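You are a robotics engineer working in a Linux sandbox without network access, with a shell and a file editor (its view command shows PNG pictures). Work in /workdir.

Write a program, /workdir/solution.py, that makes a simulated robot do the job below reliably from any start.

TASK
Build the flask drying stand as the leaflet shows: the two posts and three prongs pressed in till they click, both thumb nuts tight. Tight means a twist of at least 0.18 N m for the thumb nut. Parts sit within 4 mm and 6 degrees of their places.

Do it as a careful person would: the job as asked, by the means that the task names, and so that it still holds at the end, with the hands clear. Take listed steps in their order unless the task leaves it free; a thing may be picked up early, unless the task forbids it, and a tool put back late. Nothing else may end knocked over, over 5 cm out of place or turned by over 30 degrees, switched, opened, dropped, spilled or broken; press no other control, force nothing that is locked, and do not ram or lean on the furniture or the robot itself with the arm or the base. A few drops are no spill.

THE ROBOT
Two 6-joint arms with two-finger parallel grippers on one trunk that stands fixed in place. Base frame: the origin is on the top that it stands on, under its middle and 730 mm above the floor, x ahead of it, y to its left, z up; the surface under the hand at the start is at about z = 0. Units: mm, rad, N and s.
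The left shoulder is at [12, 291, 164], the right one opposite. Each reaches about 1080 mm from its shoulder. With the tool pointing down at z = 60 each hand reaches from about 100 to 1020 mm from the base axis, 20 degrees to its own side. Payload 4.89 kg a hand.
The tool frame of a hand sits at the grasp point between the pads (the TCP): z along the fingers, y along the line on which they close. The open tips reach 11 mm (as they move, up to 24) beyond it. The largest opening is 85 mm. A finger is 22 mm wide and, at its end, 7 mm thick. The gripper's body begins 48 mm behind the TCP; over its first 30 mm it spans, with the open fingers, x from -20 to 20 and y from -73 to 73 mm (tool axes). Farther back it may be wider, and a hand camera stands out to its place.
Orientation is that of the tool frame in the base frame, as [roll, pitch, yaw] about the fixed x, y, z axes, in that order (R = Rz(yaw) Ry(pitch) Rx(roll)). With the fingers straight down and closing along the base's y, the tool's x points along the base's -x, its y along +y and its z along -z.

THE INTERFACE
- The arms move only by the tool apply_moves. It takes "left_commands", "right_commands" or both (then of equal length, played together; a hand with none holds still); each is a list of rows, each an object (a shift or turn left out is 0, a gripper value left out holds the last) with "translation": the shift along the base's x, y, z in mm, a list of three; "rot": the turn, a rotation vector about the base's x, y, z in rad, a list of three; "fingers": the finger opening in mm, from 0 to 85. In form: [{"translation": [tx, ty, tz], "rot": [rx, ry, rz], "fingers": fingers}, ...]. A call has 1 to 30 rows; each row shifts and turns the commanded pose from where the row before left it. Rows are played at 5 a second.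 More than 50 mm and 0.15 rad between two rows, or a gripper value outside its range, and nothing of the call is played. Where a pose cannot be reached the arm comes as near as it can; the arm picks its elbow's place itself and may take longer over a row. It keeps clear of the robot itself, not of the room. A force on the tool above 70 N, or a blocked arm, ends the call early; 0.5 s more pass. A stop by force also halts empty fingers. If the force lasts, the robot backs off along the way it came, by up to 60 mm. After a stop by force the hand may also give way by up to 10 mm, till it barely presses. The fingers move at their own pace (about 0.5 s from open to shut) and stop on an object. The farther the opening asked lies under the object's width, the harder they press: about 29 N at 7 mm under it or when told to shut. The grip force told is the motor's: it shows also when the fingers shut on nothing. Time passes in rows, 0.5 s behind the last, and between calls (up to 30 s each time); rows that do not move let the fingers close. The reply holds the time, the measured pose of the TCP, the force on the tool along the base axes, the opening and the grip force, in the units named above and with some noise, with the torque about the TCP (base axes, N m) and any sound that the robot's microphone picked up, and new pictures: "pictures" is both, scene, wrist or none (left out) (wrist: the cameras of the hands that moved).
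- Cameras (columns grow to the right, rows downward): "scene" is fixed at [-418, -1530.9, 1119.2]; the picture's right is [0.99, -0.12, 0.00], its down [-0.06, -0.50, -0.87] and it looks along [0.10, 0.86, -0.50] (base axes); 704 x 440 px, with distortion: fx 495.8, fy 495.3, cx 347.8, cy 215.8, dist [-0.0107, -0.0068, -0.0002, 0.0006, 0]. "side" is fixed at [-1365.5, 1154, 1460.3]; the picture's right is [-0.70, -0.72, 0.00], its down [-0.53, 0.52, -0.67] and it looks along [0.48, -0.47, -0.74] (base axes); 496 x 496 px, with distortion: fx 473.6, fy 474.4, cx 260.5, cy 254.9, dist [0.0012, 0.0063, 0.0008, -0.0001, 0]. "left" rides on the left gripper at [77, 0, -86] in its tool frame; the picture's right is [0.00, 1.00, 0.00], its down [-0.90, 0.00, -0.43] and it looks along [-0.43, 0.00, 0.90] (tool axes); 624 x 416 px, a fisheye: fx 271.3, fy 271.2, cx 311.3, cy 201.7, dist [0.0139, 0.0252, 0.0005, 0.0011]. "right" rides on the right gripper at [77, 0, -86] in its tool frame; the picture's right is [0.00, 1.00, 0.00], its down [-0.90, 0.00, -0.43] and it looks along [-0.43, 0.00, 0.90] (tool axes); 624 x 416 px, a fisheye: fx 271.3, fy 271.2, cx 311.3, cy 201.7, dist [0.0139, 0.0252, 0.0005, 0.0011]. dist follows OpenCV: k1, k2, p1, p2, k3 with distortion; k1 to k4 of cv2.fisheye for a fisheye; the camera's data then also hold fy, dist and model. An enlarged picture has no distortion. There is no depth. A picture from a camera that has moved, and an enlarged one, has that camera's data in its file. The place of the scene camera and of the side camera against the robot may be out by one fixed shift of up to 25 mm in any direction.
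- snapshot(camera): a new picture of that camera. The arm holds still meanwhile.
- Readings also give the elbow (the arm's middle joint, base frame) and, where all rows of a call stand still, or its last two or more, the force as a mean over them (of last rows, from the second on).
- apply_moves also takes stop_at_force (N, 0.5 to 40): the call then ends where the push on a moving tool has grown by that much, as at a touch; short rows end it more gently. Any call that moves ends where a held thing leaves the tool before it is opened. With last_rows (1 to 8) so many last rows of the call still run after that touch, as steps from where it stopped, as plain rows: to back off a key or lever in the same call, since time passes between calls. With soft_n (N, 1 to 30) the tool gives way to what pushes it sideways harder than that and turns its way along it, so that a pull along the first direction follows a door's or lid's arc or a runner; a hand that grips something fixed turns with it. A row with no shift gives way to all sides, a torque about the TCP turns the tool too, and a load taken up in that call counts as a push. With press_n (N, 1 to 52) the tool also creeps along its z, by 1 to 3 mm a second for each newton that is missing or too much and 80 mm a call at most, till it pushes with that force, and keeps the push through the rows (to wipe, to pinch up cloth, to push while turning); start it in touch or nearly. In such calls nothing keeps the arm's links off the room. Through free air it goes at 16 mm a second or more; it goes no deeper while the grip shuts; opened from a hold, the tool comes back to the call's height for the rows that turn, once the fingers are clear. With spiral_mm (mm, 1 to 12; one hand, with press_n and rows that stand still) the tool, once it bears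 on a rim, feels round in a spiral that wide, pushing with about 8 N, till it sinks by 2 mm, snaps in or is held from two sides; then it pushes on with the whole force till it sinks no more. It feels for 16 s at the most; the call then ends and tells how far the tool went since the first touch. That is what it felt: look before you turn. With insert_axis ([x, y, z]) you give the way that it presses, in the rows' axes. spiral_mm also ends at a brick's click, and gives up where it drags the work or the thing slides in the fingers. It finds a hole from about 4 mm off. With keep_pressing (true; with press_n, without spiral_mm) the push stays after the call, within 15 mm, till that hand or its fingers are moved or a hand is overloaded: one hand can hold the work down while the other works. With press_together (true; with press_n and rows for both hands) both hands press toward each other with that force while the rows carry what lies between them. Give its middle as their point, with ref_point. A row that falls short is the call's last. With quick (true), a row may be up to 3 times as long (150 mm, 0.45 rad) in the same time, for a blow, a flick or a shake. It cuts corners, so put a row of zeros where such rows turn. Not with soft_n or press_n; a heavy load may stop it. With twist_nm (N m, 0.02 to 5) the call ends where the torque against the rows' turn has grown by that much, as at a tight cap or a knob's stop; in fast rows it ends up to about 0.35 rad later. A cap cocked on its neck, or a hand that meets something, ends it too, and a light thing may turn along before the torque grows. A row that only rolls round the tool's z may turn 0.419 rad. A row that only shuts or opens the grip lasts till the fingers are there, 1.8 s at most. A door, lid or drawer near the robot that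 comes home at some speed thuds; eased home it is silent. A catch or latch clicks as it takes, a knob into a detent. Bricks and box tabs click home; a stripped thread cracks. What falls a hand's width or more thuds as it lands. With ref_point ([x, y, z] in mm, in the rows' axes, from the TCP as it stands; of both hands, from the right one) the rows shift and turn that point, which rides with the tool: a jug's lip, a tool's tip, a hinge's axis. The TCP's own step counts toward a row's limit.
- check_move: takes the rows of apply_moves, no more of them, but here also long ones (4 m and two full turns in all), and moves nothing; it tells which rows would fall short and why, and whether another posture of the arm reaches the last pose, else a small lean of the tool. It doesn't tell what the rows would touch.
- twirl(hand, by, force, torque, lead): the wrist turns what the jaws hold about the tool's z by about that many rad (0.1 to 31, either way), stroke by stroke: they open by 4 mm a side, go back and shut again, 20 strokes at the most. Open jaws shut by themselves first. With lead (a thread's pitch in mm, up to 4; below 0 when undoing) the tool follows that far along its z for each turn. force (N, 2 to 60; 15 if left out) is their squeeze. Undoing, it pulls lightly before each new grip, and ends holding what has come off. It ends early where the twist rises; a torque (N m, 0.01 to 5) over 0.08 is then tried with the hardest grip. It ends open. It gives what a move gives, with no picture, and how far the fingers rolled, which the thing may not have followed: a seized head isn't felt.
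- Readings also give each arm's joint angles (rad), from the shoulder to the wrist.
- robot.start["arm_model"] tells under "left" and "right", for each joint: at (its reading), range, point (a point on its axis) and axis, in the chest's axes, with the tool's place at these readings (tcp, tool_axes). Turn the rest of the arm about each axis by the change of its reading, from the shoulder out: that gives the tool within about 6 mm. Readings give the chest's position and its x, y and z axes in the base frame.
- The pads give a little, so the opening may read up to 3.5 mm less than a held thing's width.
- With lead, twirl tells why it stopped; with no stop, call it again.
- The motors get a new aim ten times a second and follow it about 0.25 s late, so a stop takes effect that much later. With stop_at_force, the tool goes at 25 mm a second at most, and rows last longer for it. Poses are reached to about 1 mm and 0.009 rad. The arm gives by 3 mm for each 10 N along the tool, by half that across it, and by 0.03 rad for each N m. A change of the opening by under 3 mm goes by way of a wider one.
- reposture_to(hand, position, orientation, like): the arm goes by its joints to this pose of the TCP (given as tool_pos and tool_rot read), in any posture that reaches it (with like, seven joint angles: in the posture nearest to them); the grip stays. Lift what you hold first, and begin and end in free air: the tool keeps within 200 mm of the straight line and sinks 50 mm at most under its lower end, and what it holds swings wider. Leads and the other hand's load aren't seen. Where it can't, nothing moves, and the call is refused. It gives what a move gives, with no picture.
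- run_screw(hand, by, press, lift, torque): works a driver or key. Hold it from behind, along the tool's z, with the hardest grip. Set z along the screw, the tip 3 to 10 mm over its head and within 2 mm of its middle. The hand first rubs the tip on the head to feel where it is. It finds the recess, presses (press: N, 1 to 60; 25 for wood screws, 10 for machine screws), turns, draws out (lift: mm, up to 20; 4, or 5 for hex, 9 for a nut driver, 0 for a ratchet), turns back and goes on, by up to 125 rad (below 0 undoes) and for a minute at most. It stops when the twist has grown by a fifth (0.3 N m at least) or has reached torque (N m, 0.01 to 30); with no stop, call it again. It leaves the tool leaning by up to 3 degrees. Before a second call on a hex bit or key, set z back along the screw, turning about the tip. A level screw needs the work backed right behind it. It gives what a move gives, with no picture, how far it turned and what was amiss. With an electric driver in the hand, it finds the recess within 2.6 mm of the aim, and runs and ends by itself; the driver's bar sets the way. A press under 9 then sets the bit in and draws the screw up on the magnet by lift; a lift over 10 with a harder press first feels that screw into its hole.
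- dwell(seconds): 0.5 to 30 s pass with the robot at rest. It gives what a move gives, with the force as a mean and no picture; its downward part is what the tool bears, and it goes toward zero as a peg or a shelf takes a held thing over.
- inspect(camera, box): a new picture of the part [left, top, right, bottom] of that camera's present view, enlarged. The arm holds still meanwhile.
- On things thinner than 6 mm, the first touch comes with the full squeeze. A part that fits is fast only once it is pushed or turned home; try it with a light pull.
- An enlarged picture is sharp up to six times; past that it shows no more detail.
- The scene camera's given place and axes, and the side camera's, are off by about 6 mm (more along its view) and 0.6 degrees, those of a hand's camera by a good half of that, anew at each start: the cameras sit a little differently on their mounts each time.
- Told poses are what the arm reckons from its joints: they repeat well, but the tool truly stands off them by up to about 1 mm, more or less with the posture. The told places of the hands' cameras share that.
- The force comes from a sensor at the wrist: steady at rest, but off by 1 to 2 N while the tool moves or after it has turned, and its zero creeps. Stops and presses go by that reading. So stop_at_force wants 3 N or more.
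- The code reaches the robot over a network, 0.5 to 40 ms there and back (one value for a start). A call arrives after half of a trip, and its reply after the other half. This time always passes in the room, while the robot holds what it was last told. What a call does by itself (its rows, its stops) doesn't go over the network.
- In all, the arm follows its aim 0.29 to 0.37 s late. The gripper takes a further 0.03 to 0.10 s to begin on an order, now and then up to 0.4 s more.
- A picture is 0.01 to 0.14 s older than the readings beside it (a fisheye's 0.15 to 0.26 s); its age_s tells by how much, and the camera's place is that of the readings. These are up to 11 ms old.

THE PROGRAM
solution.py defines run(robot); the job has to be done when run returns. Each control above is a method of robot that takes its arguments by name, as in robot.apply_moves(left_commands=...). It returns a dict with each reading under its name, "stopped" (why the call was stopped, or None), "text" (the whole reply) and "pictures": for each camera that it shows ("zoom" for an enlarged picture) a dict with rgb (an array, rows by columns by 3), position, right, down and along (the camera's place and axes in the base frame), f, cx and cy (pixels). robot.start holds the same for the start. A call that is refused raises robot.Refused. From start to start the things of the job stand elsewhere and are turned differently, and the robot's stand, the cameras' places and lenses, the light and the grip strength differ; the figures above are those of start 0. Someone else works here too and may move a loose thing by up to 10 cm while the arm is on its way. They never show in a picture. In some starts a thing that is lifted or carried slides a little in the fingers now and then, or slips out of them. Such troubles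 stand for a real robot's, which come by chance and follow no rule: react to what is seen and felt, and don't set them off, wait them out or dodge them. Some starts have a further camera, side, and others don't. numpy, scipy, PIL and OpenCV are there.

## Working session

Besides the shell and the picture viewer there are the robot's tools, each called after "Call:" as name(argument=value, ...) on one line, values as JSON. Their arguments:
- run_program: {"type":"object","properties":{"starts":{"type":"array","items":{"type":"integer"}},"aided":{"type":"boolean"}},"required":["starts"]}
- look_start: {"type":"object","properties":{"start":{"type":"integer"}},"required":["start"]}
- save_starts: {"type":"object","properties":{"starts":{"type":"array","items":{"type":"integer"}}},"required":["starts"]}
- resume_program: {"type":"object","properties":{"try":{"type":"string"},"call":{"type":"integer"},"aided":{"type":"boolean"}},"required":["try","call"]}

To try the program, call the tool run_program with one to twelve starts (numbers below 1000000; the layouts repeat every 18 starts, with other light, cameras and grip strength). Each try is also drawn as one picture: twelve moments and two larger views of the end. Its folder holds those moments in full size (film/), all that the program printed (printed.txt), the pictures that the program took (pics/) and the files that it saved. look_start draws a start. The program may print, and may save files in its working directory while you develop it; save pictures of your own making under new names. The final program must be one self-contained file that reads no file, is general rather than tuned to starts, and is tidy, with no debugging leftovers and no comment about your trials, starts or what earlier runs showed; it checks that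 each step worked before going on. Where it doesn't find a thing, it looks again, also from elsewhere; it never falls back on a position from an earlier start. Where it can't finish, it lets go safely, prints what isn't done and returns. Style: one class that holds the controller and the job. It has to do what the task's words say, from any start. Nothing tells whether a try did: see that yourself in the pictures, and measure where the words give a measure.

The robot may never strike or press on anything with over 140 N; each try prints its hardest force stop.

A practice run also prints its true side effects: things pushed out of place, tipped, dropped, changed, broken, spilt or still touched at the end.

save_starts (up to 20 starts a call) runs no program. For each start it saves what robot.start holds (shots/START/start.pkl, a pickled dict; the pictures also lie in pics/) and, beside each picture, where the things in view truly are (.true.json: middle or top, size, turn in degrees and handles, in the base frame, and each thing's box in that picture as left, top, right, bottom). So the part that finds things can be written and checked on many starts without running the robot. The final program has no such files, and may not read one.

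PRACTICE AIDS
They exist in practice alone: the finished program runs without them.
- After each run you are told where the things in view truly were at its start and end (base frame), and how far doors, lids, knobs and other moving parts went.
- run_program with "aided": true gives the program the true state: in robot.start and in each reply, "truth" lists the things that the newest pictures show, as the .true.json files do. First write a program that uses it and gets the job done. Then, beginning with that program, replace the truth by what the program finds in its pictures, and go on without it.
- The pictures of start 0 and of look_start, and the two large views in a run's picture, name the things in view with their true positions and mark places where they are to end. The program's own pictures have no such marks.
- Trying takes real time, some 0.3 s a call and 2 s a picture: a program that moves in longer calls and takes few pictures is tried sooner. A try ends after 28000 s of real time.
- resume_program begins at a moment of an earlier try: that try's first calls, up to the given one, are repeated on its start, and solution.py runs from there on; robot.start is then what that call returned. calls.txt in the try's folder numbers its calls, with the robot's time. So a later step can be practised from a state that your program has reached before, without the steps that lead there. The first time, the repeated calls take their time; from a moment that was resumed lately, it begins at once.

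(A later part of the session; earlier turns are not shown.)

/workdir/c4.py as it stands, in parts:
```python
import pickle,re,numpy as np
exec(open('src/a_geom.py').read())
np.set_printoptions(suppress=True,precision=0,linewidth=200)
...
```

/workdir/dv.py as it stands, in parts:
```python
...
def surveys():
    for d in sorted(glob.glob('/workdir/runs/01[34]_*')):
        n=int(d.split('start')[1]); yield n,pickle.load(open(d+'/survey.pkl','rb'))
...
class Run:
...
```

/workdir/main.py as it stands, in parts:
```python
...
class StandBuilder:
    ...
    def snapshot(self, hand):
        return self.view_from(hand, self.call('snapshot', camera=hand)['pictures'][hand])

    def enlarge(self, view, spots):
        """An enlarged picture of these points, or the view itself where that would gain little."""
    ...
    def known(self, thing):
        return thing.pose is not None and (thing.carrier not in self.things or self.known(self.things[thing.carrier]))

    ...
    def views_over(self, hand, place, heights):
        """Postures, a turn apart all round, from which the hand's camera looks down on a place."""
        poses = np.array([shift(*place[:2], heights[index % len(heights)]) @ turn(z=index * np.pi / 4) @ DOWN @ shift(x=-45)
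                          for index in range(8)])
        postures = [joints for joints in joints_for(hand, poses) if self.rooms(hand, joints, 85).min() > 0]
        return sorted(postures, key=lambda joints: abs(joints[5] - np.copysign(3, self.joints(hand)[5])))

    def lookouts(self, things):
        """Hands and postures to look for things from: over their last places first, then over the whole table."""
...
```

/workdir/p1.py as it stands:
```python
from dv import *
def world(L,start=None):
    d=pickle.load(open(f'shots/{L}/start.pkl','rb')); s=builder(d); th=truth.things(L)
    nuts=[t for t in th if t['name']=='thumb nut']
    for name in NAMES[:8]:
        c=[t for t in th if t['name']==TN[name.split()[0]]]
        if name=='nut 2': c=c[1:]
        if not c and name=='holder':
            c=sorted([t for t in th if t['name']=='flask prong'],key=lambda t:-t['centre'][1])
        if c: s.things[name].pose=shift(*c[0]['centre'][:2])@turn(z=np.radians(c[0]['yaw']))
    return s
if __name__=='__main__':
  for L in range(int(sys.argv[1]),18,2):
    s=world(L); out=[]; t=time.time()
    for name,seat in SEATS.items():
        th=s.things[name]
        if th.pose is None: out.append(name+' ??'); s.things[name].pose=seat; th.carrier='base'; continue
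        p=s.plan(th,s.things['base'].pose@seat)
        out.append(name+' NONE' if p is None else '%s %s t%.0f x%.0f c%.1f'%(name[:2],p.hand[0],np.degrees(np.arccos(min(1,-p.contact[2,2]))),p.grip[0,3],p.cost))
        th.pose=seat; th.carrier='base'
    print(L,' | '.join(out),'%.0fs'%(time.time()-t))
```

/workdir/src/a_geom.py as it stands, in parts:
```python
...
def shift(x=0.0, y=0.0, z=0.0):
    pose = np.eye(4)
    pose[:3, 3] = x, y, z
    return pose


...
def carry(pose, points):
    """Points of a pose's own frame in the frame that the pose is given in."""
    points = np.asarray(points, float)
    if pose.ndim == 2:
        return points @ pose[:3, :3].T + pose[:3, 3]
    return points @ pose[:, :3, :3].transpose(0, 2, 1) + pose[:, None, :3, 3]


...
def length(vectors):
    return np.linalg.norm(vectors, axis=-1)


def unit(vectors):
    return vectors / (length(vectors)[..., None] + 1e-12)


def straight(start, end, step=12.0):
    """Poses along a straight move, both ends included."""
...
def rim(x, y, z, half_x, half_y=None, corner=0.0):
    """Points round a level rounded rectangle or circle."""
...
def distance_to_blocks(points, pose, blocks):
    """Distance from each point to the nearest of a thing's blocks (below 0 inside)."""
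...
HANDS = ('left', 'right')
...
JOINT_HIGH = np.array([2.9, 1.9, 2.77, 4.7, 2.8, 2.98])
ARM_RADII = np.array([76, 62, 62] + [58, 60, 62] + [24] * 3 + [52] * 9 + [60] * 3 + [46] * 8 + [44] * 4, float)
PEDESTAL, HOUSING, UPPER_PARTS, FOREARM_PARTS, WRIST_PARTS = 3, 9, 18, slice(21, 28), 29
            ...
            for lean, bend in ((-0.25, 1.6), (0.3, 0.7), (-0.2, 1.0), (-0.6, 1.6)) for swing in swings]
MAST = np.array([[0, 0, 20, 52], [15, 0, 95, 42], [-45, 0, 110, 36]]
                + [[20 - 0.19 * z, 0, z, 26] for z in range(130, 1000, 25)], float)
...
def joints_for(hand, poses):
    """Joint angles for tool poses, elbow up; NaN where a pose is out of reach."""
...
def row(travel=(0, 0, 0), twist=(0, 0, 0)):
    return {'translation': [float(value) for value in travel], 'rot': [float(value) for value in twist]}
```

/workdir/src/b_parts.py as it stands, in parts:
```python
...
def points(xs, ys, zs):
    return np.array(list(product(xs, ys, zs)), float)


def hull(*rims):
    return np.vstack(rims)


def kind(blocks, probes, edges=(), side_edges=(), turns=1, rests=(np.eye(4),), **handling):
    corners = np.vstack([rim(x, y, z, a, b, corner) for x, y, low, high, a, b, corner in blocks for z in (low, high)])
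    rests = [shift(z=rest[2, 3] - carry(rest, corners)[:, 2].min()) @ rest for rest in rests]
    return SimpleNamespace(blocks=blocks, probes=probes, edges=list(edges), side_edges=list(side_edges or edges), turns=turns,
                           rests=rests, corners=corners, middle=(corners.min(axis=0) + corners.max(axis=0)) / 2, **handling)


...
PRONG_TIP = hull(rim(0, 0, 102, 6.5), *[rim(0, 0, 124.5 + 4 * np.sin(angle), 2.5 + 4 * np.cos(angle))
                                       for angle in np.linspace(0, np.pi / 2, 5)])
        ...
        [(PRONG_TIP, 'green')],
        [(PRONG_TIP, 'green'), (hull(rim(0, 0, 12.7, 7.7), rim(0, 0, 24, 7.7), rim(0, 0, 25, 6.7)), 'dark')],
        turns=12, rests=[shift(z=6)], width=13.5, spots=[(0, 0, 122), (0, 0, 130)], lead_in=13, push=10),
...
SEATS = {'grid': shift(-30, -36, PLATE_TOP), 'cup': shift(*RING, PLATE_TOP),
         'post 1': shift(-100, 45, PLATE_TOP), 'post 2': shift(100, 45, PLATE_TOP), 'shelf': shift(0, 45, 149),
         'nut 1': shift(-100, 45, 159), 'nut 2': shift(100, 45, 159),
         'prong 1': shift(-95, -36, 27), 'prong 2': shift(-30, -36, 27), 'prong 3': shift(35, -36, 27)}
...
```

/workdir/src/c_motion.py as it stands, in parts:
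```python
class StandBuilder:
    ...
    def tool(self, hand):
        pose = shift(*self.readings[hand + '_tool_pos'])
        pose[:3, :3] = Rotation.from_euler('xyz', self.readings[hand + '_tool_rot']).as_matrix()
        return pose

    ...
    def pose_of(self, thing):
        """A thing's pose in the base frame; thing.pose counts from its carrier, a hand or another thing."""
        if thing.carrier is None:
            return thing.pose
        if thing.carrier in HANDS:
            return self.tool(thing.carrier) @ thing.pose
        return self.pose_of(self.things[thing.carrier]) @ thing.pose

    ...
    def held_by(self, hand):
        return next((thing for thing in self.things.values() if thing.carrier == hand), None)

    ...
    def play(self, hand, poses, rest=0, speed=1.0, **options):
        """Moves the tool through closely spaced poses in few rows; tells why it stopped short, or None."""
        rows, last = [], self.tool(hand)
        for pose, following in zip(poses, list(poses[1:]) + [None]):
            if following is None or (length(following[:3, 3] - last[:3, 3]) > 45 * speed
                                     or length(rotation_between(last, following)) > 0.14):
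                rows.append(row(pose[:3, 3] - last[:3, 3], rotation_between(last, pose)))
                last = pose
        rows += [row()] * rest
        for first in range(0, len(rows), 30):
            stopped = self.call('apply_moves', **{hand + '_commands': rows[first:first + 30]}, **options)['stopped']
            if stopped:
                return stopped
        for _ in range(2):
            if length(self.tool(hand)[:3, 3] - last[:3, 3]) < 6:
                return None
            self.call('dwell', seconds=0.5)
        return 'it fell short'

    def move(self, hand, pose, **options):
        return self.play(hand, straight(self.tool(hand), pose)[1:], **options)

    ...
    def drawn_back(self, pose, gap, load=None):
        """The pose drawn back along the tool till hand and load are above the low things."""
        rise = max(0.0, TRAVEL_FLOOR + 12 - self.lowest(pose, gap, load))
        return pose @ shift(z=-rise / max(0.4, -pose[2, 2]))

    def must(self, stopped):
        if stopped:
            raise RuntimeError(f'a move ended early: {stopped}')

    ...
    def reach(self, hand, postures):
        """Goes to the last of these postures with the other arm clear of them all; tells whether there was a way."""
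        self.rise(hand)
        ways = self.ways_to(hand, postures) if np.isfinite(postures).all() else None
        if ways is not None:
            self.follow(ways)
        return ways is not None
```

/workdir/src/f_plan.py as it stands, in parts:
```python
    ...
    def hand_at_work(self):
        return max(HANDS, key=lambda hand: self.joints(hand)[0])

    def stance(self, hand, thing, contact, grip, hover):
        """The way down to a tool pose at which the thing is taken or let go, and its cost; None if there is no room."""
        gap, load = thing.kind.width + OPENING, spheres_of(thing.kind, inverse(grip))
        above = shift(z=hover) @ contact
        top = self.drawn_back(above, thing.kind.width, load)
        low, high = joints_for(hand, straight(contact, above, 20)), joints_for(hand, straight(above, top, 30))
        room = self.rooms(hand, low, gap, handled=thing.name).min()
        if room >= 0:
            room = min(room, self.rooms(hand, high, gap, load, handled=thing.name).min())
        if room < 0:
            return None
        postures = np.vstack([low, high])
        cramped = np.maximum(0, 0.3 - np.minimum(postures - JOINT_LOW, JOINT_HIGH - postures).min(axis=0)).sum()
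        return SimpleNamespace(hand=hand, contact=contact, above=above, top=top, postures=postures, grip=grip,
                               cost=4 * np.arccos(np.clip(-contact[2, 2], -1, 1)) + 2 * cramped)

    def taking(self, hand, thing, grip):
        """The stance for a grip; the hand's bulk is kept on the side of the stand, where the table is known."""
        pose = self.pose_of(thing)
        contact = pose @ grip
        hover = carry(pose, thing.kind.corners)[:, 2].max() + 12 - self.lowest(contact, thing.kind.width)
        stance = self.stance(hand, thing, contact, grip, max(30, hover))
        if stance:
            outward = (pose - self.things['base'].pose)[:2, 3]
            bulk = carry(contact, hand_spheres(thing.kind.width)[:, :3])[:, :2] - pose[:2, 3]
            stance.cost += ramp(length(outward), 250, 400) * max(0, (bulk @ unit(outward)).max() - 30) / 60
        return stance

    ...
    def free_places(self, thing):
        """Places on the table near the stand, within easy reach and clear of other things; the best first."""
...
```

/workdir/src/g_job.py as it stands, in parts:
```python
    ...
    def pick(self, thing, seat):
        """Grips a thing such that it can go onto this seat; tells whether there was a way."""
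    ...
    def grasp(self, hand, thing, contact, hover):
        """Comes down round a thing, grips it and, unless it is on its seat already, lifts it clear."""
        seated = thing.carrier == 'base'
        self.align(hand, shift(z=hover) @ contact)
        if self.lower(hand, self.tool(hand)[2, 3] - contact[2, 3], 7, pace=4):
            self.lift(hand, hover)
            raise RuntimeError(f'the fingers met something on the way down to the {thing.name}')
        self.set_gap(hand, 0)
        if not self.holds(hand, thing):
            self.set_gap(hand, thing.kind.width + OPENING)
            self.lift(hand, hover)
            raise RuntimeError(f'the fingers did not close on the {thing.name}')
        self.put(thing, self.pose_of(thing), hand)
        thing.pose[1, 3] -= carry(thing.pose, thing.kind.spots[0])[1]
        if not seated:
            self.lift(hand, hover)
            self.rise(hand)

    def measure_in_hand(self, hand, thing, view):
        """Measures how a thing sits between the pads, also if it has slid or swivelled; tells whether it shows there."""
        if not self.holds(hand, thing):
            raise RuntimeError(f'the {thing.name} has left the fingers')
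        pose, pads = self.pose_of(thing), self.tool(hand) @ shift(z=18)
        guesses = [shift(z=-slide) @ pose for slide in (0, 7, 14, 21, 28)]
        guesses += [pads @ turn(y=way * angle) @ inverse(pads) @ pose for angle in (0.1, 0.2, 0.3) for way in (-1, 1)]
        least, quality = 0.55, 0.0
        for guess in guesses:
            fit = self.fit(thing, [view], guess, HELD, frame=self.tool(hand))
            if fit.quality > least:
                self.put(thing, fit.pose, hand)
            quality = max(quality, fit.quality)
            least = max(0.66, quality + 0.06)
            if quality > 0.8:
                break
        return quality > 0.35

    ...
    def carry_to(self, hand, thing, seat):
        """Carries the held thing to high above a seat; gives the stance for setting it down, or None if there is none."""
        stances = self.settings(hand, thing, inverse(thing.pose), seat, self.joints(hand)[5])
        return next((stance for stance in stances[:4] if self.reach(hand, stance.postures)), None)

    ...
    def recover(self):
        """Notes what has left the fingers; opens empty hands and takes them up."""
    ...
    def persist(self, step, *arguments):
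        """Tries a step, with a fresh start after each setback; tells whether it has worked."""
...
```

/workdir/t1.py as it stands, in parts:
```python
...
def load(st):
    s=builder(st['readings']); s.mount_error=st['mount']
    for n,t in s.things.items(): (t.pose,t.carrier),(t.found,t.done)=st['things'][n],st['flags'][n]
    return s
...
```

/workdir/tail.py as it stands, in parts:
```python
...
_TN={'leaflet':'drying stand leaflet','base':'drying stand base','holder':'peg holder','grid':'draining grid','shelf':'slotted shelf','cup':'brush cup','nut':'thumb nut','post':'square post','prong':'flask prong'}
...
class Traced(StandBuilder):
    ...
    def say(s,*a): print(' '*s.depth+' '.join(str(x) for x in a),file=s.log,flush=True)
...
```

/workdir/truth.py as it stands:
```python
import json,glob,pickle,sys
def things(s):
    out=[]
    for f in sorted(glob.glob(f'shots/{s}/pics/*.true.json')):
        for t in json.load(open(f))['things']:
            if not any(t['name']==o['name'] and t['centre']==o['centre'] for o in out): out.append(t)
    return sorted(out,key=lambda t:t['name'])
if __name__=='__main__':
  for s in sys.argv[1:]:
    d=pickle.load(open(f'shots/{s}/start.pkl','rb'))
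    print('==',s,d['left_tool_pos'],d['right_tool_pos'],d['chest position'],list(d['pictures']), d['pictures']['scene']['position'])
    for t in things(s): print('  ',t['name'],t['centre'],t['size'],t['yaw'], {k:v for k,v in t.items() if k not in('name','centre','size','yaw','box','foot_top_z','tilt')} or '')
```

```bash
cd /workdir && rm -rf src_v2 && cp -r src src_v2 && python3 - <<'E'
import re
def sub(f,a,b,c=1):
    t=open('src/'+f).read(); assert a in t,(f,a); open('src/'+f,'w').write(t.replace(a,b,c))
sub('a_geom.py',"ARM_RADII = np.array([76, 62, 62]","ARM_RADII = np.array([84, 74, 62]")
sub('b_parts.py',"""        [(PRONG_TIP, 'green'), (hull(rim(0, 0, 12.7, 7.7), rim(0, 0, 24, 7.7), rim(0, 0, 25, 6.7)), 'dark')],""",
"""        [(PRONG_TIP, None), (hull(rim(0, 0, 12.7, 7.7), rim(0, 0, 24, 7.7), rim(0, 0, 25, 6.7)), None),
         (hull(rim(0, 0, 25, 4), rim(0, 0, 102, 4)), None)],""")
sub('c_motion.py',"""        for _ in range(2):
            if length(self.tool(hand)[:3, 3] - last[:3, 3]) < 6:
                return None
            self.call('dwell', seconds=0.5)
        return 'it fell short'
""","""        if length((last - self.tool(hand))[:3, 3]) > 9:
            self.call('dwell', seconds=1.0)
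        return 'it fell short' if length((last - self.tool(hand))[:3, 3]) > 9 else None
""")
sub('f_plan.py',"def stance(self, hand, thing, contact, grip, hover):","def stance(self, hand, thing, contact, grip, hover, aside=np.eye(4)):")
sub('f_plan.py',"""        top = self.drawn_back(above, thing.kind.width, load)
        low, high = joints_for(hand, straight(contact, above, 20)), joints_for(hand, straight(above, top, 30))
""","""        top = self.drawn_back(aside @ above, thing.kind.width, load)
        low, high = joints_for(hand, straight(contact, above, 20)), joints_for(hand, straight(aside @ above, top, 30))
""")
sub('f_plan.py',"stance = self.stance(hand, thing, contact, grip, max(30, hover))","stance = self.stance(hand, thing, contact, grip, max(30, hover), self.way_out(thing))")
sub('f_plan.py',"""    def taking(self""","""    def way_out(self, thing):
        \"\"\"The level shift that takes a thing out from under the pedestals' overhang before it is lifted.\"\"\"
        pose, travel = self.pose_of(thing), np.zeros(3)
        for x, y, radius in PEDESTALS:
            missing = radius - distance_to_blocks(np.array([[x, y, 8.0]]), pose, thing.kind.blocks)[0]
            travel[:2] += 1.4 * max(0.0, missing) * unit(pose[:2, 3] - [x, y])
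        return shift(*travel * (thing.carrier is None))

    def taking(self""")
sub('a_geom.py',"MAST = np.array(","PEDESTALS = ((60, -420, 100), (60, 420, 100), (0, 0, 70))\nMAST = np.array(")
sub('g_job.py',"""        seated = thing.carrier == 'base'
""","""        seated, aside = thing.carrier == 'base', self.way_out(thing)
""")
sub('g_job.py',"""        if not seated:
            self.lift""","""        if not seated:
            if aside[:3, 3].any():
                self.must(self.move(hand, shift(z=2) @ aside @ self.tool(hand), speed=0.3))
            self.lift""")
sub('g_job.py',"for angle in (0.1, 0.2, 0.3) for way","for angle in (0.1, 0.2, 0.3, 0.45, 0.6) for way")
sub('g_job.py',"least = max(0.66, quality + 0.06)","least = max(0.7, quality + 0.1)")
sub('g_job.py',"return quality > 0.35","return quality > 0.48")
E
cat > extra.py <<'E'


# ======== deliberate drops
class Dropper(Traced):
    drop_in=None; armed=None
    def grasp(s,hand,thing,*a):
        s.armed=s.when(thing); return super().grasp(hand,thing,*a)
    def call(s,control,**k):
        if control=='apply_moves':
            hand='left' if 'left_commands' in k else 'right'; rows=k[hand+'_commands']; th=s.held_by(hand)
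            if th and s.armed is not None:
                n=max(0,int(s.armed/0.2))
                if n<len(rows):
                    rows=[dict(r) for r in rows[:n+4]]; rows[n]['fingers']=th.kind.width+7; s.armed=None; s.say('TEST DROP',th.name,'row',n)
                    super().call(control,**{hand+'_commands':rows+[row()]})
                    r=dict(super().call(control,**{hand+'_commands':[{'fingers':0}]*2})); r['stopped']='test drop'; return r
                s.armed-=0.2*len(rows)+0.5
        return super().call(control,**k)
class Collect(Dropper):
    def when(s,thing): return s.rng.uniform(0.8,4.6)
    def build(s):
        s.rng=np.random.default_rng(int(abs(s.readings['left_tool_pos'][0])*1000)); s.drops=[]
        s.persist(s.look_round); base=s.things['base']
        for name in ['cup','nut 1','post 1','prong 3','grid','post 2','prong 2','nut 2','shelf','prong 1']:
            th=s.things[name]; s.say('DROPPING',name)
            try:
                s.recover(); seat=base.pose@SEATS[name]
                if not s.pick(th,seat):
                    seat=s.free_places(th)[0]
                    if not s.pick(th,seat): continue
                s.carry_to(th.carrier,th,seat)
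                for i in range(30): s.must(s.play(th.carrier,[s.tool(th.carrier)],rest=8))
            except RuntimeError as e: s.say('exc',e)
            try:
                s.recover()
                if th.found: continue
                ns=[]; tr=None
                for i,(hand,joints) in enumerate(s.lookouts([th])):
                    if i>5 or (tr and i>1): break
                    if s.reach(hand,[joints]):
                        s.snapshot(hand); ns.append(s.n)
                        others=[carry(s.pose_of(t),t.kind.middle) for t in s.things.values() if t is not th and t.kind is th.kind and s.known(t)]+[d['truth']['centre'] for d in s.drops if d['name'].split()[0]==name.split()[0] and d['truth']]
                        c=[t for t in s.truth if t['name']==_TN[name.split()[0]] and all(length(np.array(o)-t['centre'])>8 for o in others)]
                        tr=min(c,key=lambda t:length(t['centre']-th.pose[:3,3])) if c else tr
                near=[]
                if tr:
                    c=np.array(tr['centre']); r=max(tr['size'])/2+8
                    for hand in sorted(HANDS,key=lambda h:h!=s.hand_at_work()):
                        for joints in s.views_over(hand,c,[235])[::3]:
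                            if len(near)<3 and s.reach(hand,[joints]):
                                v=s.snapshot(hand); near.append(s.n); s.enlarge(v,c+points([-r,r],[-r,r],[0])*0.85)
                s.drops.append(dict(name=name,truth=tr,far=ns,near=near,last=th.pose.copy())); print(name,tr and (tr['centre'],'tilt',tr['tilt'],'off %.0f'%length((tr['centre']-th.pose[:3,3])[:2])))
                pickle.dump(s.drops,open('drops.pkl','wb'))
                th.pose=None; th.carrier=None
            except RuntimeError as e: s.say('exc2',e); th.pose=None; th.carrier=None
Traced=Collect
E
./mk.sh && cat fk.py | head -50
```

```text
1655 solution.py
from p1 import *
class Fake:
    class Refused(Exception): pass
    def __init__(f,start): f.start={k:v for k,v in start.items() if k!='pictures'}; f.r=dict(f.start); f.rows=0
    def apply_moves(f,left_commands=None,right_commands=None,**k):
        r=f.r=dict(f.r); r['stopped']=None
        for h,rows in(('left',left_commands),('right',right_commands)):
            if not rows: continue
            T=shift(*r[h+'_tool_pos']); T[:3,:3]=Rotation.from_euler('xyz',r[h+'_tool_rot']).as_matrix()
            for w in rows:
                f.rows+=1; T[:3,3]+=w.get('translation',0); T[:3,:3]=turn(*w.get('rot',[0,0,0]))[:3,:3]@T[:3,:3]
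                if 'fingers' in w: r[h+'_finger_gap']=w['fingers']
            q=joints_for(h,T)[0]
            if not np.isfinite(q).all(): r['stopped']='unreachable'; continue
            r[h+'_tool_pos']=T[:3,3]; r[h+'_tool_rot']=Rotation.from_matrix(T[:3,:3]).as_euler('xyz'); r[h+'_joint angles']=np.insert(q,2,0)
        return r
HOLD={6:(425,-330,-95),11:(305,-446,-109),12:(290,-190,-90),5:(323,-235,-91)}
def fake(L):
    s=world(L); s.robot=Fake(s.readings)
    import glob
    for d in glob.glob('runs/016_start%d'%L):
        st=pickle.load(open(d+'/states.pkl','rb')); k=sorted(st)[30]; s.things['holder'].pose=st[k]['things']['holder'][0]
    for t in s.things.values(): t.found=t.pose is not None
    for h in HANDS: s.move(h,shift(z=430-s.tool(h)[2,3])@s.tool(h))
    return s
def play(s,L,verbose=True):
    out=[]
    for h in HANDS:
        n=sum(s.reach(h,[q]) for q in s.views_over(h,s.things['base'].pose[:3,3],[235,370]))
        if n<5: out.append('calib %s %d'%(h,n))
    for name,seat in SEATS.items():
        th=s.things[name]; S=s.things['base'].pose@seat
        if th.pose is not None:
          for goal in [S]+s.free_places(th):
            p=s.plan(th,goal)
            if p: break
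          if p is None: out.append(name+' NO PLAN')
          else:
            h=p.hand; s.follow(p.ways); tl=np.degrees(np.arccos(min(1,-p.contact[2,2])))
            if tl>1 or goal is not S or p.ways.gap<90 or p.grip[0,3]**2>100: out.append("%s %s t%.0f x%.0f gap%.0f%s"%(name,h[0],tl,p.grip[0,3],p.ways.gap,"" if goal is S else " aside"))
            s.set_gap(h,th.kind.width); s.move(h,p.contact); s.put(th,s.pose_of(th),h); s.move(h,p.above); s.rise(h)
            if not any(s.reach(h,q.postures) for q in s.settings(h,th,inverse(th.pose),goal,s.joints(h)[5])[:4]): out.append(name+' NO SET')
            s.set_gap(h,th.kind.width+OPENING)
        th.pose=seat; th.carrier='base'
    s.stand_back()
    return out
if __name__=='__main__':
  for L in range(int(sys.argv[1]),18,2):
    s=fake(L); t=time.time(); out=play(s,L)
    print(L,out,'rows',s.robot.rows,'%.0fs'%(time.time()-t),s.joints('left')[:3],s.joints('right')[:3])
```

```bash
cd /workdir && (python3 fk.py 0 > p1_0.txt 2>&1 & python3 fk.py 1 > p1_1.txt 2>&1; wait); cat p1_0.txt p1_1.txt | sed -E 's/rows.*//' | cut -c1-230
```

```text
0 [] 
2 ['nut 1 r t30 x-0 gap290 aside', 'prong 3 r t15 x0 gap549'] 
4 ['grid r t0 x-60 gap102', 'cup l t0 x0 gap71'] 
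6 [] 
8 ['grid r t0 x-30 gap77'] 
10 ['nut 1 l t15 x0 gap71 aside'] 
12 ['nut 1 l t0 x0 gap85'] 
14 ['grid r t0 x60 gap104'] 
16 [] 
1 [] 
3 [] 
5 ['shelf l t0 x-60 gap432'] 
7 ['nut 1 l t0 x0 gap82'] 
9 ['grid r t0 x30 gap91', 'nut 2 l t15 x0 gap388 aside'] 
11 ['nut 1 l t15 x0 gap65 aside'] 
13 [] 
15 ['grid l t15 x-30 gap393'] 
17 ['grid r t0 x0 gap78'] 
```

Call:
run_program(starts=[36,37,39,40,41,42,43,45], aided=true)

```text
start 36: the program ran to its end; ended at 601 s after 358 calls; force stops 0; side effects: dry shelf was dropped, not set down; dry grid was dropped, not set down; dry post0 was dropped, not set down; picture: runs/019_start36/film.png
truly, at the start (base frame, mm): drying stand base middle [350.0, 52.0, 26.0], turned -82.0 degrees; draining grid middle [181.0, 263.0, 5.0], turned -87.0 degrees; slotted shelf middle [514.0, 389.0, 5.0], turned -123.0 degrees; brush cup middle [263.0, -163.0, 35.0], turned -110.0 degrees; flask prong middle [401.0, -283.0, 70.0], turned -77.0 degrees; flask prong middle [412.0, -332.0, 70.0], turned -77.0 degrees; flask prong middle [423.0, -381.0, 70.0], turned -77.0 degrees; square post middle [378.0, -186.0, 78.0], turned -77.0 degrees; thumb nut middle [289.0, -237.0, 9.0], turned -122.0 degrees; square post middle [389.0, -235.0, 78.0], turned -77.0 degrees; thumb nut middle [561.0, -334.0, 9.0], turned 146.0 degrees; drying stand leaflet middle [625.0, -36.0, 133.0], turned -90.0 degrees; bud vase middle [680.0, -430.0, 75.0], turned -90.0 degrees; peg holder middle [401.0, -283.0, 9.0], turned -77.0 degrees
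truly, at the end (base frame, mm): drying stand base middle [350.0, 52.0, 26.0], turned -82.0 degrees; draining grid middle [181.0, 263.0, 5.0], turned -87.0 degrees; slotted shelf middle [491.0, 220.0, 5.0], turned -103.0 degrees; brush cup middle [233.0, -102.0, 35.0], turned -117.0 degrees; flask prong middle [519.0, -233.0, 7.0], turned 22.0 degrees; flask prong middle [373.0, -337.0, 19.0], turned 149.0 degrees; flask prong middle [425.0, -381.0, 70.0], turned -75.0 degrees; square post middle [380.0, -186.0, 78.0], turned -77.0 degrees; thumb nut middle [397.0, 62.0, 33.0], turned -98.0 degrees; square post middle [391.0, -235.0, 78.0], turned -74.0 degrees; thumb nut middle [528.0, -360.0, 14.0], turned 95.0 degrees; drying stand leaflet middle [625.0, -36.0, 133.0], turned -90.0 degrees; peg holder middle [402.0, -283.0, 9.0], turned -77.0 degrees; bud vase middle [680.0, -430.0, 75.0], turned -90.0 degrees
cup ([233.0, -102.0, 35.0], 'tilt', 0, 'off 8')
nut 1 ([397.0, 62.0, 33.0], 'tilt', 0, 'off 97')
post 1 ([377.0, -186.0, 78.0], 'tilt', 0, 'off 2')
prong 3 ([425.0, -381.0, 70.0], 'tilt', 0, 'off 2')
grid ([181.0, 263.0, 5.0], 'tilt', 0, 'off 145')
post 2 ([391.0, -234.0, 78.0], 'tilt', 0, 'off 0')
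prong 2 ([374.0, -342.0, 19.0], 'tilt', 101, 'off 99')
nut 2 ([528.0, -360.0, 14.0], 'tilt', 90, 'off 340')
shelf ([491.0, 220.0, 5.0], 'tilt', 0, 'off 162')
prong 1 ([519.0, -233.0, 7.0], 'tilt', 91, 'off 127')

start 37: the program ran to its end; ended at 628 s after 361 calls; force stops 0; side effects: none; picture: runs/019_start37/film.png
truly, at the start (base frame, mm): drying stand base middle [353.0, 95.0, 26.0], turned -95.0 degrees; draining grid middle [132.0, 229.0, 5.0], turned -97.0 degrees; slotted shelf middle [419.0, 437.0, 5.0], turned 49.0 degrees; brush cup middle [356.0, -412.0, 35.0], turned 150.0 degrees; flask prong middle [447.0, -221.0, 70.0], turned -76.0 degrees; flask prong middle [460.0, -270.0, 70.0], turned -76.0 degrees; flask prong middle [472.0, -318.0, 70.0], turned -76.0 degrees; square post middle [423.0, -124.0, 78.0], turned -76.0 degrees; thumb nut middle [165.0, -242.0, 9.0], turned 44.0 degrees; square post middle [435.0, -173.0, 78.0], turned -76.0 degrees; thumb nut middle [243.0, -107.0, 9.0], turned -88.0 degrees; drying stand leaflet middle [637.0, -6.0, 133.0], turned -89.0 degrees; peg holder middle [447.0, -221.0, 9.0], turned -76.0 degrees; bud vase middle [680.0, -430.0, 75.0], turned -90.0 degrees
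truly, at the end (base frame, mm): drying stand base middle [353.0, 95.0, 26.0], turned -95.0 degrees; draining grid middle [319.0, 128.0, 29.0], turned -95.0 degrees; slotted shelf middle [418.0, 437.0, 5.0], turned 50.0 degrees; brush cup middle [304.0, -383.0, 24.0], turned 61.0 degrees; flask prong middle [496.0, -229.0, 18.0], turned -68.0 degrees; flask prong middle [410.0, -283.0, 18.0], turned -77.0 degrees; flask prong middle [473.0, -319.0, 70.0], turned -86.0 degrees; square post middle [427.0, -124.0, 78.0], turned -77.0 degrees; thumb nut middle [206.0, -332.0, 9.0], turned 2.0 degrees; square post middle [439.0, -172.0, 78.0], turned -76.0 degrees; thumb nut middle [241.0, -107.0, 9.0], turned -86.0 degrees; peg holder middle [450.0, -221.0, 9.0], turned -77.0 degrees; drying stand leaflet middle [637.0, -6.0, 133.0], turned -89.0 degrees; bud vase middle [680.0, -430.0, 75.0], turned -90.0 degrees
cup ([304.0, -383.0, 24.0], 'tilt', 90, 'off 60')
nut 1 ([206.0, -332.0, 9.0], 'tilt', 180, 'off 97')
post 1 ([423.0, -124.0, 78.0], 'tilt', 0, 'off 1')
prong 3 ([473.0, -319.0, 70.0], 'tilt', 0, 'off 2')
grid ([319.0, 128.0, 29.0], 'tilt', 0, 'off 2')
post 2 ([439.0, -172.0, 78.0], 'tilt', 0, 'off 1')
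prong 2 ([410.0, -283.0, 18.0], 'tilt', 101, 'off 53')
nut 2 ([241.0, -107.0, 9.0], 'tilt', 0, 'off 2')
shelf ([418.0, 437.0, 5.0], 'tilt', 0, 'off 2')
prong 1 ([496.0, -229.0, 18.0], 'tilt', 101, 'off 168')

start 39: the program ran to its end; ended at 642 s after 358 calls; force stops 0; side effects: dry shelf was dropped, not set down; dry post0 was dropped, not set down; dry grid was dropped, not set down; picture: runs/019_start39/film.png
truly, at the start (base frame, mm): drying stand base middle [169.0, 81.0, 26.0], turned -96.0 degrees; draining grid middle [253.0, 349.0, 5.0], turned 14.0 degrees; slotted shelf middle [352.0, 119.0, 5.0], turned 68.0 degrees; brush cup middle [435.0, -50.0, 35.0], turned 14.0 degrees; flask prong middle [472.0, -255.0, 70.0], turned -93.0 degrees; flask prong middle [469.0, -305.0, 70.0], turned -93.0 degrees; flask prong middle [466.0, -355.0, 70.0], turned -93.0 degrees; square post middle [477.0, -155.0, 78.0], turned -93.0 degrees; thumb nut middle [484.0, 135.0, 9.0], turned -121.0 degrees; square post middle [475.0, -205.0, 78.0], turned -93.0 degrees; thumb nut middle [263.0, -186.0, 9.0], turned -94.0 degrees; drying stand leaflet middle [644.0, 79.0, 133.0], turned -91.0 degrees; peg holder middle [472.0, -255.0, 9.0], turned -93.0 degrees; bud vase middle [680.0, -430.0, 75.0], turned -90.0 degrees
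truly, at the end (base frame, mm): drying stand base middle [169.0, 81.0, 26.0], turned -96.0 degrees; draining grid middle [254.0, 347.0, 5.0], turned 17.0 degrees; slotted shelf middle [207.0, 76.0, 57.0], turned 85.0 degrees; brush cup middle [329.0, -62.0, 35.0], turned 17.0 degrees; flask prong middle [471.0, -255.0, 70.0], turned -109.0 degrees; flask prong middle [416.0, -22.0, 7.0], turned -168.0 degrees; flask prong middle [466.0, -355.0, 70.0], turned -84.0 degrees; square post middle [540.0, -159.0, 18.0], turned -94.0 degrees; thumb nut middle [490.0, 71.0, 9.0], turned -179.0 degrees; square post middle [474.0, -205.0, 78.0], turned -93.0 degrees; thumb nut middle [338.0, -263.0, 9.0], turned 166.0 degrees; peg holder middle [471.0, -255.0, 9.0], turned -93.0 degrees; bud vase middle [680.0, -430.0, 75.0], turned -90.0 degrees; drying stand leaflet middle [644.0, 79.0, 133.0], turned -91.0 degrees
cup ([329.0, -62.0, 35.0], 'tilt', 0, 'off 96')
nut 1 ([490.0, 71.0, 9.0], 'tilt', 0, 'off 147')
post 1 ([540.0, -159.0, 18.0], 'tilt', 102, 'off 192')
prong 3 ([466.0, -355.0, 70.0], 'tilt', 0, 'off 170')
grid ([254.0, 347.0, 5.0], 'tilt', 0, 'off 75')
post 2 ([474.0, -205.0, 78.0], 'tilt', 0, 'off 1')
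prong 2 ([416.0, -22.0, 7.0], 'tilt', 91, 'off 62')
nut 2 ([338.0, -263.0, 9.0], 'tilt', 180, 'off 108')
shelf ([207.0, 76.0, 57.0], 'tilt', 0, 'off 7')
prong 1 ([471.0, -255.0, 70.0], 'tilt', 0, 'off 2')

start 40: the program ran to its end; ended at 649 s after 359 calls; force stops 0; side effects: none; picture: runs/019_start40/film.png
truly, at the start (base frame, mm): drying stand base middle [229.0, 46.0, 26.0], turned 76.0 degrees; draining grid middle [143.0, 299.0, 5.0], turned 165.0 degrees; slotted shelf middle [446.0, 429.0, 5.0], turned 30.0 degrees; brush cup middle [161.0, -304.0, 35.0], turned -153.0 degrees; flask prong middle [432.0, -266.0, 70.0], turned -75.0 degrees; flask prong middle [445.0, -314.0, 70.0], turned -75.0 degrees; flask prong middle [458.0, -362.0, 70.0], turned -75.0 degrees; square post middle [405.0, -169.0, 78.0], turned -75.0 degrees; thumb nut middle [357.0, -479.0, 9.0], turned 1.0 degrees; square post middle [418.0, -217.0, 78.0], turned -75.0 degrees; thumb nut middle [399.0, -58.0, 9.0], turned -161.0 degrees; drying stand leaflet middle [623.0, 79.0, 133.0], turned -86.0 degrees; bud vase middle [680.0, -430.0, 75.0], turned -90.0 degrees; peg holder middle [432.0, -266.0, 9.0], turned -75.0 degrees
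truly, at the end (base frame, mm): drying stand base middle [229.0, 46.0, 26.0], turned 76.0 degrees; draining grid middle [164.0, 265.0, 5.0], turned 173.0 degrees; slotted shelf middle [449.0, 430.0, 5.0], turned 28.0 degrees; brush cup middle [-21.0, -162.0, 24.0], turned -22.0 degrees; flask prong middle [430.0, -266.0, 70.0], turned -65.0 degrees; flask prong middle [367.0, -266.0, 7.0], turned 28.0 degrees; flask prong middle [458.0, -362.0, 70.0], turned -62.0 degrees; square post middle [416.0, -145.0, 26.0], turned -76.0 degrees; thumb nut middle [334.0, -297.0, 9.0], turned -156.0 degrees; square post middle [417.0, -218.0, 78.0], turned -73.0 degrees; thumb nut middle [415.0, -98.0, 14.0], turned -121.0 degrees; peg holder middle [431.0, -266.0, 9.0], turned -74.0 degrees; bud vase middle [680.0, -430.0, 75.0], turned -90.0 degrees; drying stand leaflet middle [623.0, 79.0, 133.0], turned -86.0 degrees
cup ([-21.0, -162.0, 24.0], 'tilt', 90, 'off 262')
nut 1 ([334.0, -297.0, 9.0], 'tilt', 0, 'off 157')
post 1 ([417.0, -145.0, 26.0], 'tilt', 90, 'off 158')
prong 3 ([458.0, -362.0, 70.0], 'tilt', 0, 'off 165')
grid ([164.0, 265.0, 5.0], 'tilt', 0, 'off 2')
post 2 ([417.0, -218.0, 78.0], 'tilt', 0, 'off 1')
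prong 2 ([367.0, -266.0, 7.0], 'tilt', 91, 'off 115')
nut 2 ([415.0, -98.0, 14.0], 'tilt', 90, 'off 42')
shelf ([449.0, 430.0, 5.0], 'tilt', 0, 'off 3')
prong 1 ([430.0, -266.0, 70.0], 'tilt', 0, 'off 1')

start 41: the program ran to its end; ended at 729 s after 433 calls; force stops 0; side effects: none; picture: runs/019_start41/film.png
truly, at the start (base frame, mm): drying stand base middle [265.0, 63.0, 26.0], turned -71.0 degrees; draining grid middle [74.0, 247.0, 5.0], turned -103.0 degrees; slotted shelf middle [334.0, 449.0, 5.0], turned 143.0 degrees; brush cup middle [448.0, -329.0, 35.0], turned 97.0 degrees; flask prong middle [323.0, -235.0, 70.0], turned -91.0 degrees; flask prong middle [323.0, -285.0, 70.0], turned -91.0 degrees; flask prong middle [322.0, -335.0, 70.0], turned -91.0 degrees; square post middle [324.0, -135.0, 78.0], turned -91.0 degrees; thumb nut middle [105.0, 113.0, 9.0], turned -155.0 degrees; square post middle [324.0, -185.0, 78.0], turned -91.0 degrees; thumb nut middle [106.0, -70.0, 9.0], turned -77.0 degrees; paper napkins middle [570.0, 510.0, 66.0], turned -78.0 degrees; peg holder middle [323.0, -235.0, 9.0], turned -91.0 degrees; bud vase middle [580.0, -430.0, 75.0], turned -90.0 degrees; drying stand leaflet middle [503.0, 97.0, 133.0], turned -90.0 degrees; napkin holder middle [570.0, 510.0, 47.0], turned -78.0 degrees
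truly, at the end (base frame, mm): drying stand base middle [265.0, 63.0, 26.0], turned -71.0 degrees; draining grid middle [82.0, 216.0, 5.0], turned -105.0 degrees; slotted shelf middle [335.0, 450.0, 5.0], turned 146.0 degrees; brush cup middle [361.0, 93.0, 24.0], turned -161.0 degrees; flask prong middle [328.0, -36.0, 29.0], turned 15.0 degrees; flask prong middle [288.0, 25.0, 31.0], turned -173.0 degrees; flask prong middle [325.0, -336.0, 70.0], turned -106.0 degrees; square post middle [326.0, -136.0, 78.0], turned -90.0 degrees; thumb nut middle [143.0, 126.0, 14.0], turned 96.0 degrees; square post middle [329.0, -208.0, 82.0], turned -90.0 degrees; thumb nut middle [106.0, -71.0, 9.0], turned -74.0 degrees; drying stand leaflet middle [503.0, 97.0, 133.0], turned -90.0 degrees; peg holder middle [325.0, -236.0, 9.0], turned -90.0 degrees
cup ([361.0, 93.0, 24.0], 'tilt', 90, 'off 165')
nut 1 ([143.0, 126.0, 14.0], 'tilt', 90, 'off 40')
post 1 ([320.0, -135.0, 78.0], 'tilt', 4, 'off 4')
prong 3 ([323.0, -336.0, 70.0], 'tilt', 0, 'off 2')
grid ([82.0, 216.0, 5.0], 'tilt', 0, 'off 5')
post 2 ([323.0, -209.0, 81.0], 'tilt', 20, 'off 161')
prong 2 ([298.0, 26.0, 31.0], 'tilt', 91, 'off 59')
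nut 2 ([106.0, -71.0, 9.0], 'tilt', 0, 'off 1')
shelf ([335.0, 450.0, 5.0], 'tilt', 0, 'off 1')
prong 1 ([288.0, 25.0, 31.0], 'tilt', 91, 'off 31')

start 42: the program ran to its end; ended at 660 s after 364 calls; force stops 0; side effects: none; picture: runs/019_start42/film.png
truly, at the start (base frame, mm): drying stand base middle [255.0, 13.0, 26.0], turned -27.0 degrees; draining grid middle [168.0, 277.0, 5.0], turned -76.0 degrees; slotted shelf middle [483.0, 280.0, 5.0], turned 3.0 degrees; brush cup middle [328.0, -346.0, 35.0], turned 63.0 degrees; flask prong middle [466.0, -221.0, 70.0], turned -95.0 degrees; flask prong middle [461.0, -271.0, 70.0], turned -95.0 degrees; flask prong middle [456.0, -321.0, 70.0], turned -95.0 degrees; square post middle [475.0, -122.0, 78.0], turned -95.0 degrees; thumb nut middle [228.0, -173.0, 9.0], turned 96.0 degrees; square post middle [471.0, -171.0, 78.0], turned -95.0 degrees; thumb nut middle [151.0, -166.0, 9.0], turned -33.0 degrees; bud vase middle [680.0, -480.0, 75.0], turned -90.0 degrees; drying stand leaflet middle [635.0, -108.0, 133.0], turned -93.0 degrees; peg holder middle [466.0, -221.0, 9.0], turned -95.0 degrees
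truly, at the end (base frame, mm): drying stand base middle [255.0, 13.0, 26.0], turned -27.0 degrees; draining grid middle [182.0, 259.0, 5.0], turned -77.0 degrees; slotted shelf middle [483.0, 279.0, 5.0], turned 5.0 degrees; brush cup middle [296.0, -402.0, 24.0], turned 150.0 degrees; flask prong middle [466.0, -222.0, 70.0], turned -90.0 degrees; flask prong middle [461.0, -290.0, 74.0], turned -94.0 degrees; flask prong middle [456.0, -321.0, 70.0], turned -113.0 degrees; square post middle [514.0, -186.0, 7.0], turned 175.0 degrees; thumb nut middle [251.0, -155.0, 9.0], turned 150.0 degrees; square post middle [471.0, -172.0, 78.0], turned -94.0 degrees; thumb nut middle [195.0, 66.0, 33.0], turned 31.0 degrees; peg holder middle [466.0, -222.0, 9.0], turned -96.0 degrees; drying stand leaflet middle [635.0, -108.0, 133.0], turned -93.0 degrees; bud vase middle [680.0, -480.0, 75.0], turned -90.0 degrees
cup ([296.0, -402.0, 24.0], 'tilt', 90, 'off 66')
nut 1 ([195.0, 66.0, 33.0], 'tilt', 180, 'off 32')
post 1 ([514.0, -186.0, 7.0], 'tilt', 90, 'off 215')
prong 3 ([456.0, -320.0, 70.0], 'tilt', 0, 'off 2')
grid ([182.0, 259.0, 5.0], 'tilt', 0, 'off 1')
post 2 ([471.0, -172.0, 78.0], 'tilt', 0, 'off 1')
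prong 2 ([461.0, -289.0, 74.0], 'tilt', 18, 'off 179')
nut 2 ([251.0, -155.0, 9.0], 'tilt', 180, 'off 128')
shelf ([483.0, 279.0, 5.0], 'tilt', 0, 'off 121')
prong 1 ([466.0, -222.0, 70.0], 'tilt', 0, 'off 139')

start 43: the program ran to its end; ended at 618 s after 351 calls; force stops 0; side effects: dry nut1 on the floor; dry shelf was dropped, not set down; dry post1 was dropped, not set down; dry grid was dropped, not set down; dry post0 was dropped, not set down; picture: runs/019_start43/film.png
truly, at the start (base frame, mm): drying stand base middle [364.0, 174.0, 26.0], turned 90.0 degrees; draining grid middle [58.0, 180.0, 5.0], turned -51.0 degrees; slotted shelf middle [376.0, 498.0, 5.0], turned 125.0 degrees; brush cup middle [199.0, 59.0, 35.0], turned -67.0 degrees; flask prong middle [290.0, -100.0, 70.0], turned -84.0 degrees; flask prong middle [295.0, -149.0, 70.0], turned -84.0 degrees; flask prong middle [300.0, -199.0, 70.0], turned -84.0 degrees; square post middle [281.0, 0.0, 78.0], turned -84.0 degrees; thumb nut middle [222.0, -337.0, 9.0], turned 52.0 degrees; square post middle [285.0, -50.0, 78.0], turned -84.0 degrees; thumb nut middle [209.0, -14.0, 9.0], turned -79.0 degrees; drying stand leaflet middle [581.0, 117.0, 133.0], turned -87.0 degrees; bud vase middle [630.0, -380.0, 75.0], turned -90.0 degrees; paper napkins middle [620.0, 560.0, 66.0], turned -78.0 degrees; napkin holder middle [620.0, 560.0, 47.0], turned -78.0 degrees; peg holder middle [290.0, -100.0, 9.0], turned -84.0 degrees
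truly, at the end (base frame, mm): drying stand base middle [364.0, 174.0, 26.0], turned 90.0 degrees; draining grid middle [301.0, 147.0, 44.0], turned -46.0 degrees; slotted shelf middle [237.0, 208.0, 34.0], turned 47.0 degrees; brush cup middle [369.0, 133.0, 48.0], turned 2.0 degrees; flask prong middle [402.0, 64.0, 96.0], turned -60.0 degrees; flask prong middle [373.0, -36.0, 7.0], turned -31.0 degrees; flask prong middle [301.0, -201.0, 70.0], turned -69.0 degrees; square post middle [318.0, 74.0, 97.0], turned -90.0 degrees; thumb nut middle [442.0, -320.0, 9.0], turned 143.0 degrees; square post middle [285.0, -52.0, 78.0], turned -84.0 degrees; drying stand leaflet middle [581.0, 117.0, 133.0], turned -87.0 degrees; peg holder middle [291.0, -101.0, 9.0], turned -84.0 degrees
cup ([359.0, 133.0, 48.0], 'tilt', 90, 'off 143')
nut 1 ([442.0, -320.0, 9.0], 'tilt', 180, 'off 220')
post 1 ([318.0, 74.0, 97.0], 'tilt', 0, 'off 2')
prong 3 ([300.0, -200.0, 70.0], 'tilt', 0, 'off 103')
grid ([304.0, 147.0, 45.0], 'tilt', 28, 'off 97')
post 2 ([285.0, -52.0, 78.0], 'tilt', 0, 'off 142')
prong 2 ([373.0, -36.0, 7.0], 'tilt', 91, 'off 60')
nut 2 ([-97.0, 890.0, -721.0], 'tilt', 180, 'off 744')
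shelf ([237.0, 208.0, 34.0], 'tilt', 14, 'off 91')
prong 1 ([402.0, 64.0, 96.0], 'tilt', 14, 'off 15')

start 45: the program ran to its end; ended at 675 s after 378 calls; force stops 0; side effects: none; picture: runs/019_start45/film.png
truly, at the start (base frame, mm): drying stand base middle [336.0, 147.0, 26.0], turned -112.0 degrees; draining grid middle [284.0, 428.0, 5.0], turned -119.0 degrees; slotted shelf middle [85.0, 220.0, 5.0], turned -94.0 degrees; brush cup middle [143.0, 36.0, 35.0], turned -159.0 degrees; flask prong middle [342.0, -191.0, 70.0], turned -71.0 degrees; flask prong middle [358.0, -238.0, 70.0], turned -71.0 degrees; flask prong middle [374.0, -285.0, 70.0], turned -71.0 degrees; square post middle [310.0, -96.0, 78.0], turned -71.0 degrees; thumb nut middle [121.0, -224.0, 9.0], turned 55.0 degrees; square post middle [326.0, -143.0, 78.0], turned -71.0 degrees; thumb nut middle [505.0, -91.0, 9.0], turned 9.0 degrees; drying stand leaflet middle [591.0, 159.0, 133.0], turned -90.0 degrees; bud vase middle [630.0, -380.0, 75.0], turned -90.0 degrees
truly, at the end (base frame, mm): drying stand base middle [336.0, 147.0, 26.0], turned -112.0 degrees; draining grid middle [318.0, 187.0, 40.0], turned -112.0 degrees; slotted shelf middle [88.0, 195.0, 5.0], turned -94.0 degrees; brush cup middle [143.0, 36.0, 35.0], turned -164.0 degrees; flask prong middle [342.0, -191.0, 70.0], turned -56.0 degrees; flask prong middle [364.0, -84.0, 7.0], turned -168.0 degrees; flask prong middle [479.0, -5.0, 7.0], turned -13.0 degrees; square post middle [310.0, -96.0, 78.0], turned -71.0 degrees; thumb nut middle [-67.0, -188.0, 9.0], turned 101.0 degrees; square post middle [265.0, -164.0, 17.0], turned -71.0 degrees; thumb nut middle [559.0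, -133.0, 9.0], turned 6.0 degrees; peg holder middle [342.0, -191.0, 9.0], turned -71.0 degrees; bud vase middle [630.0, -380.0, 75.0], turned -90.0 degrees; drying stand leaflet middle [591.0, 159.0, 133.0], turned -90.0 degrees
cup ([143.0, 36.0, 35.0], 'tilt', 0, 'off 1')
nut 1 ([-67.0, -188.0, 9.0], 'tilt', 180, 'off 421')
post 1 ([310.0, -96.0, 78.0], 'tilt', 0, 'off 134')
prong 3 ([479.0, -5.0, 7.0], 'tilt', 91, 'off 158')
grid ([318.0, 187.0, 40.0], 'tilt', 25, 'off 4')
post 2 ([265.0, -164.0, 17.0], 'tilt', 102, 'off 65')
prong 2 ([364.0, -84.0, 7.0], 'tilt', 91, 'off 36')
nut 2 ([559.0, -133.0, 9.0], 'tilt', 0, 'off 200')
shelf ([88.0, 195.0, 5.0], 'tilt', 0, 'off 2')
prong 1 ([342.0, -191.0, 70.0], 'tilt', 0, 'off 61')
```

```bash
cd /workdir && cat > dd.py <<'E'
from dv import *
def drops(pat='019*'):
    for d in sorted(glob.glob('/workdir/runs/'+pat)):
        R=Run(d.split('/')[-1])
        for x in pickle.load(open(d+'/drops.pkl','rb')):
            if x['truth']: yield R,x
def zoom_of(R,n): return n+1 if n+1 in R.files and R.states[n+1]['control']=='inspect' else n
if __name__=='__main__':
    ims=[]
    for R,x in drops():
        if x['name'].split()[0] in sys.argv[1].split(',') and x['truth']['tilt']>3 and x['near']:
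            for n in x['near'][:int(sys.argv[2])]:
                im=cv2.imread(R.files[zoom_of(R,n)]); im=cv2.resize(im,(300,300),interpolation=cv2.INTER_AREA); cv2.putText(im,'%s %s t%d'%(R.dir[-2:],x['name'],x['truth']['tilt']),(3,15),0,0.5,(0,0,255),2); ims.append(im)
    c=6; ims+=[0*ims[0]]*(-len(ims)%c); cv2.imwrite('v/a.png',np.vstack([np.hstack(ims[i:i+c]) for i in range(0,len(ims),c)]))
E
python3 dd.py post 3
```

```text
(no output)
```

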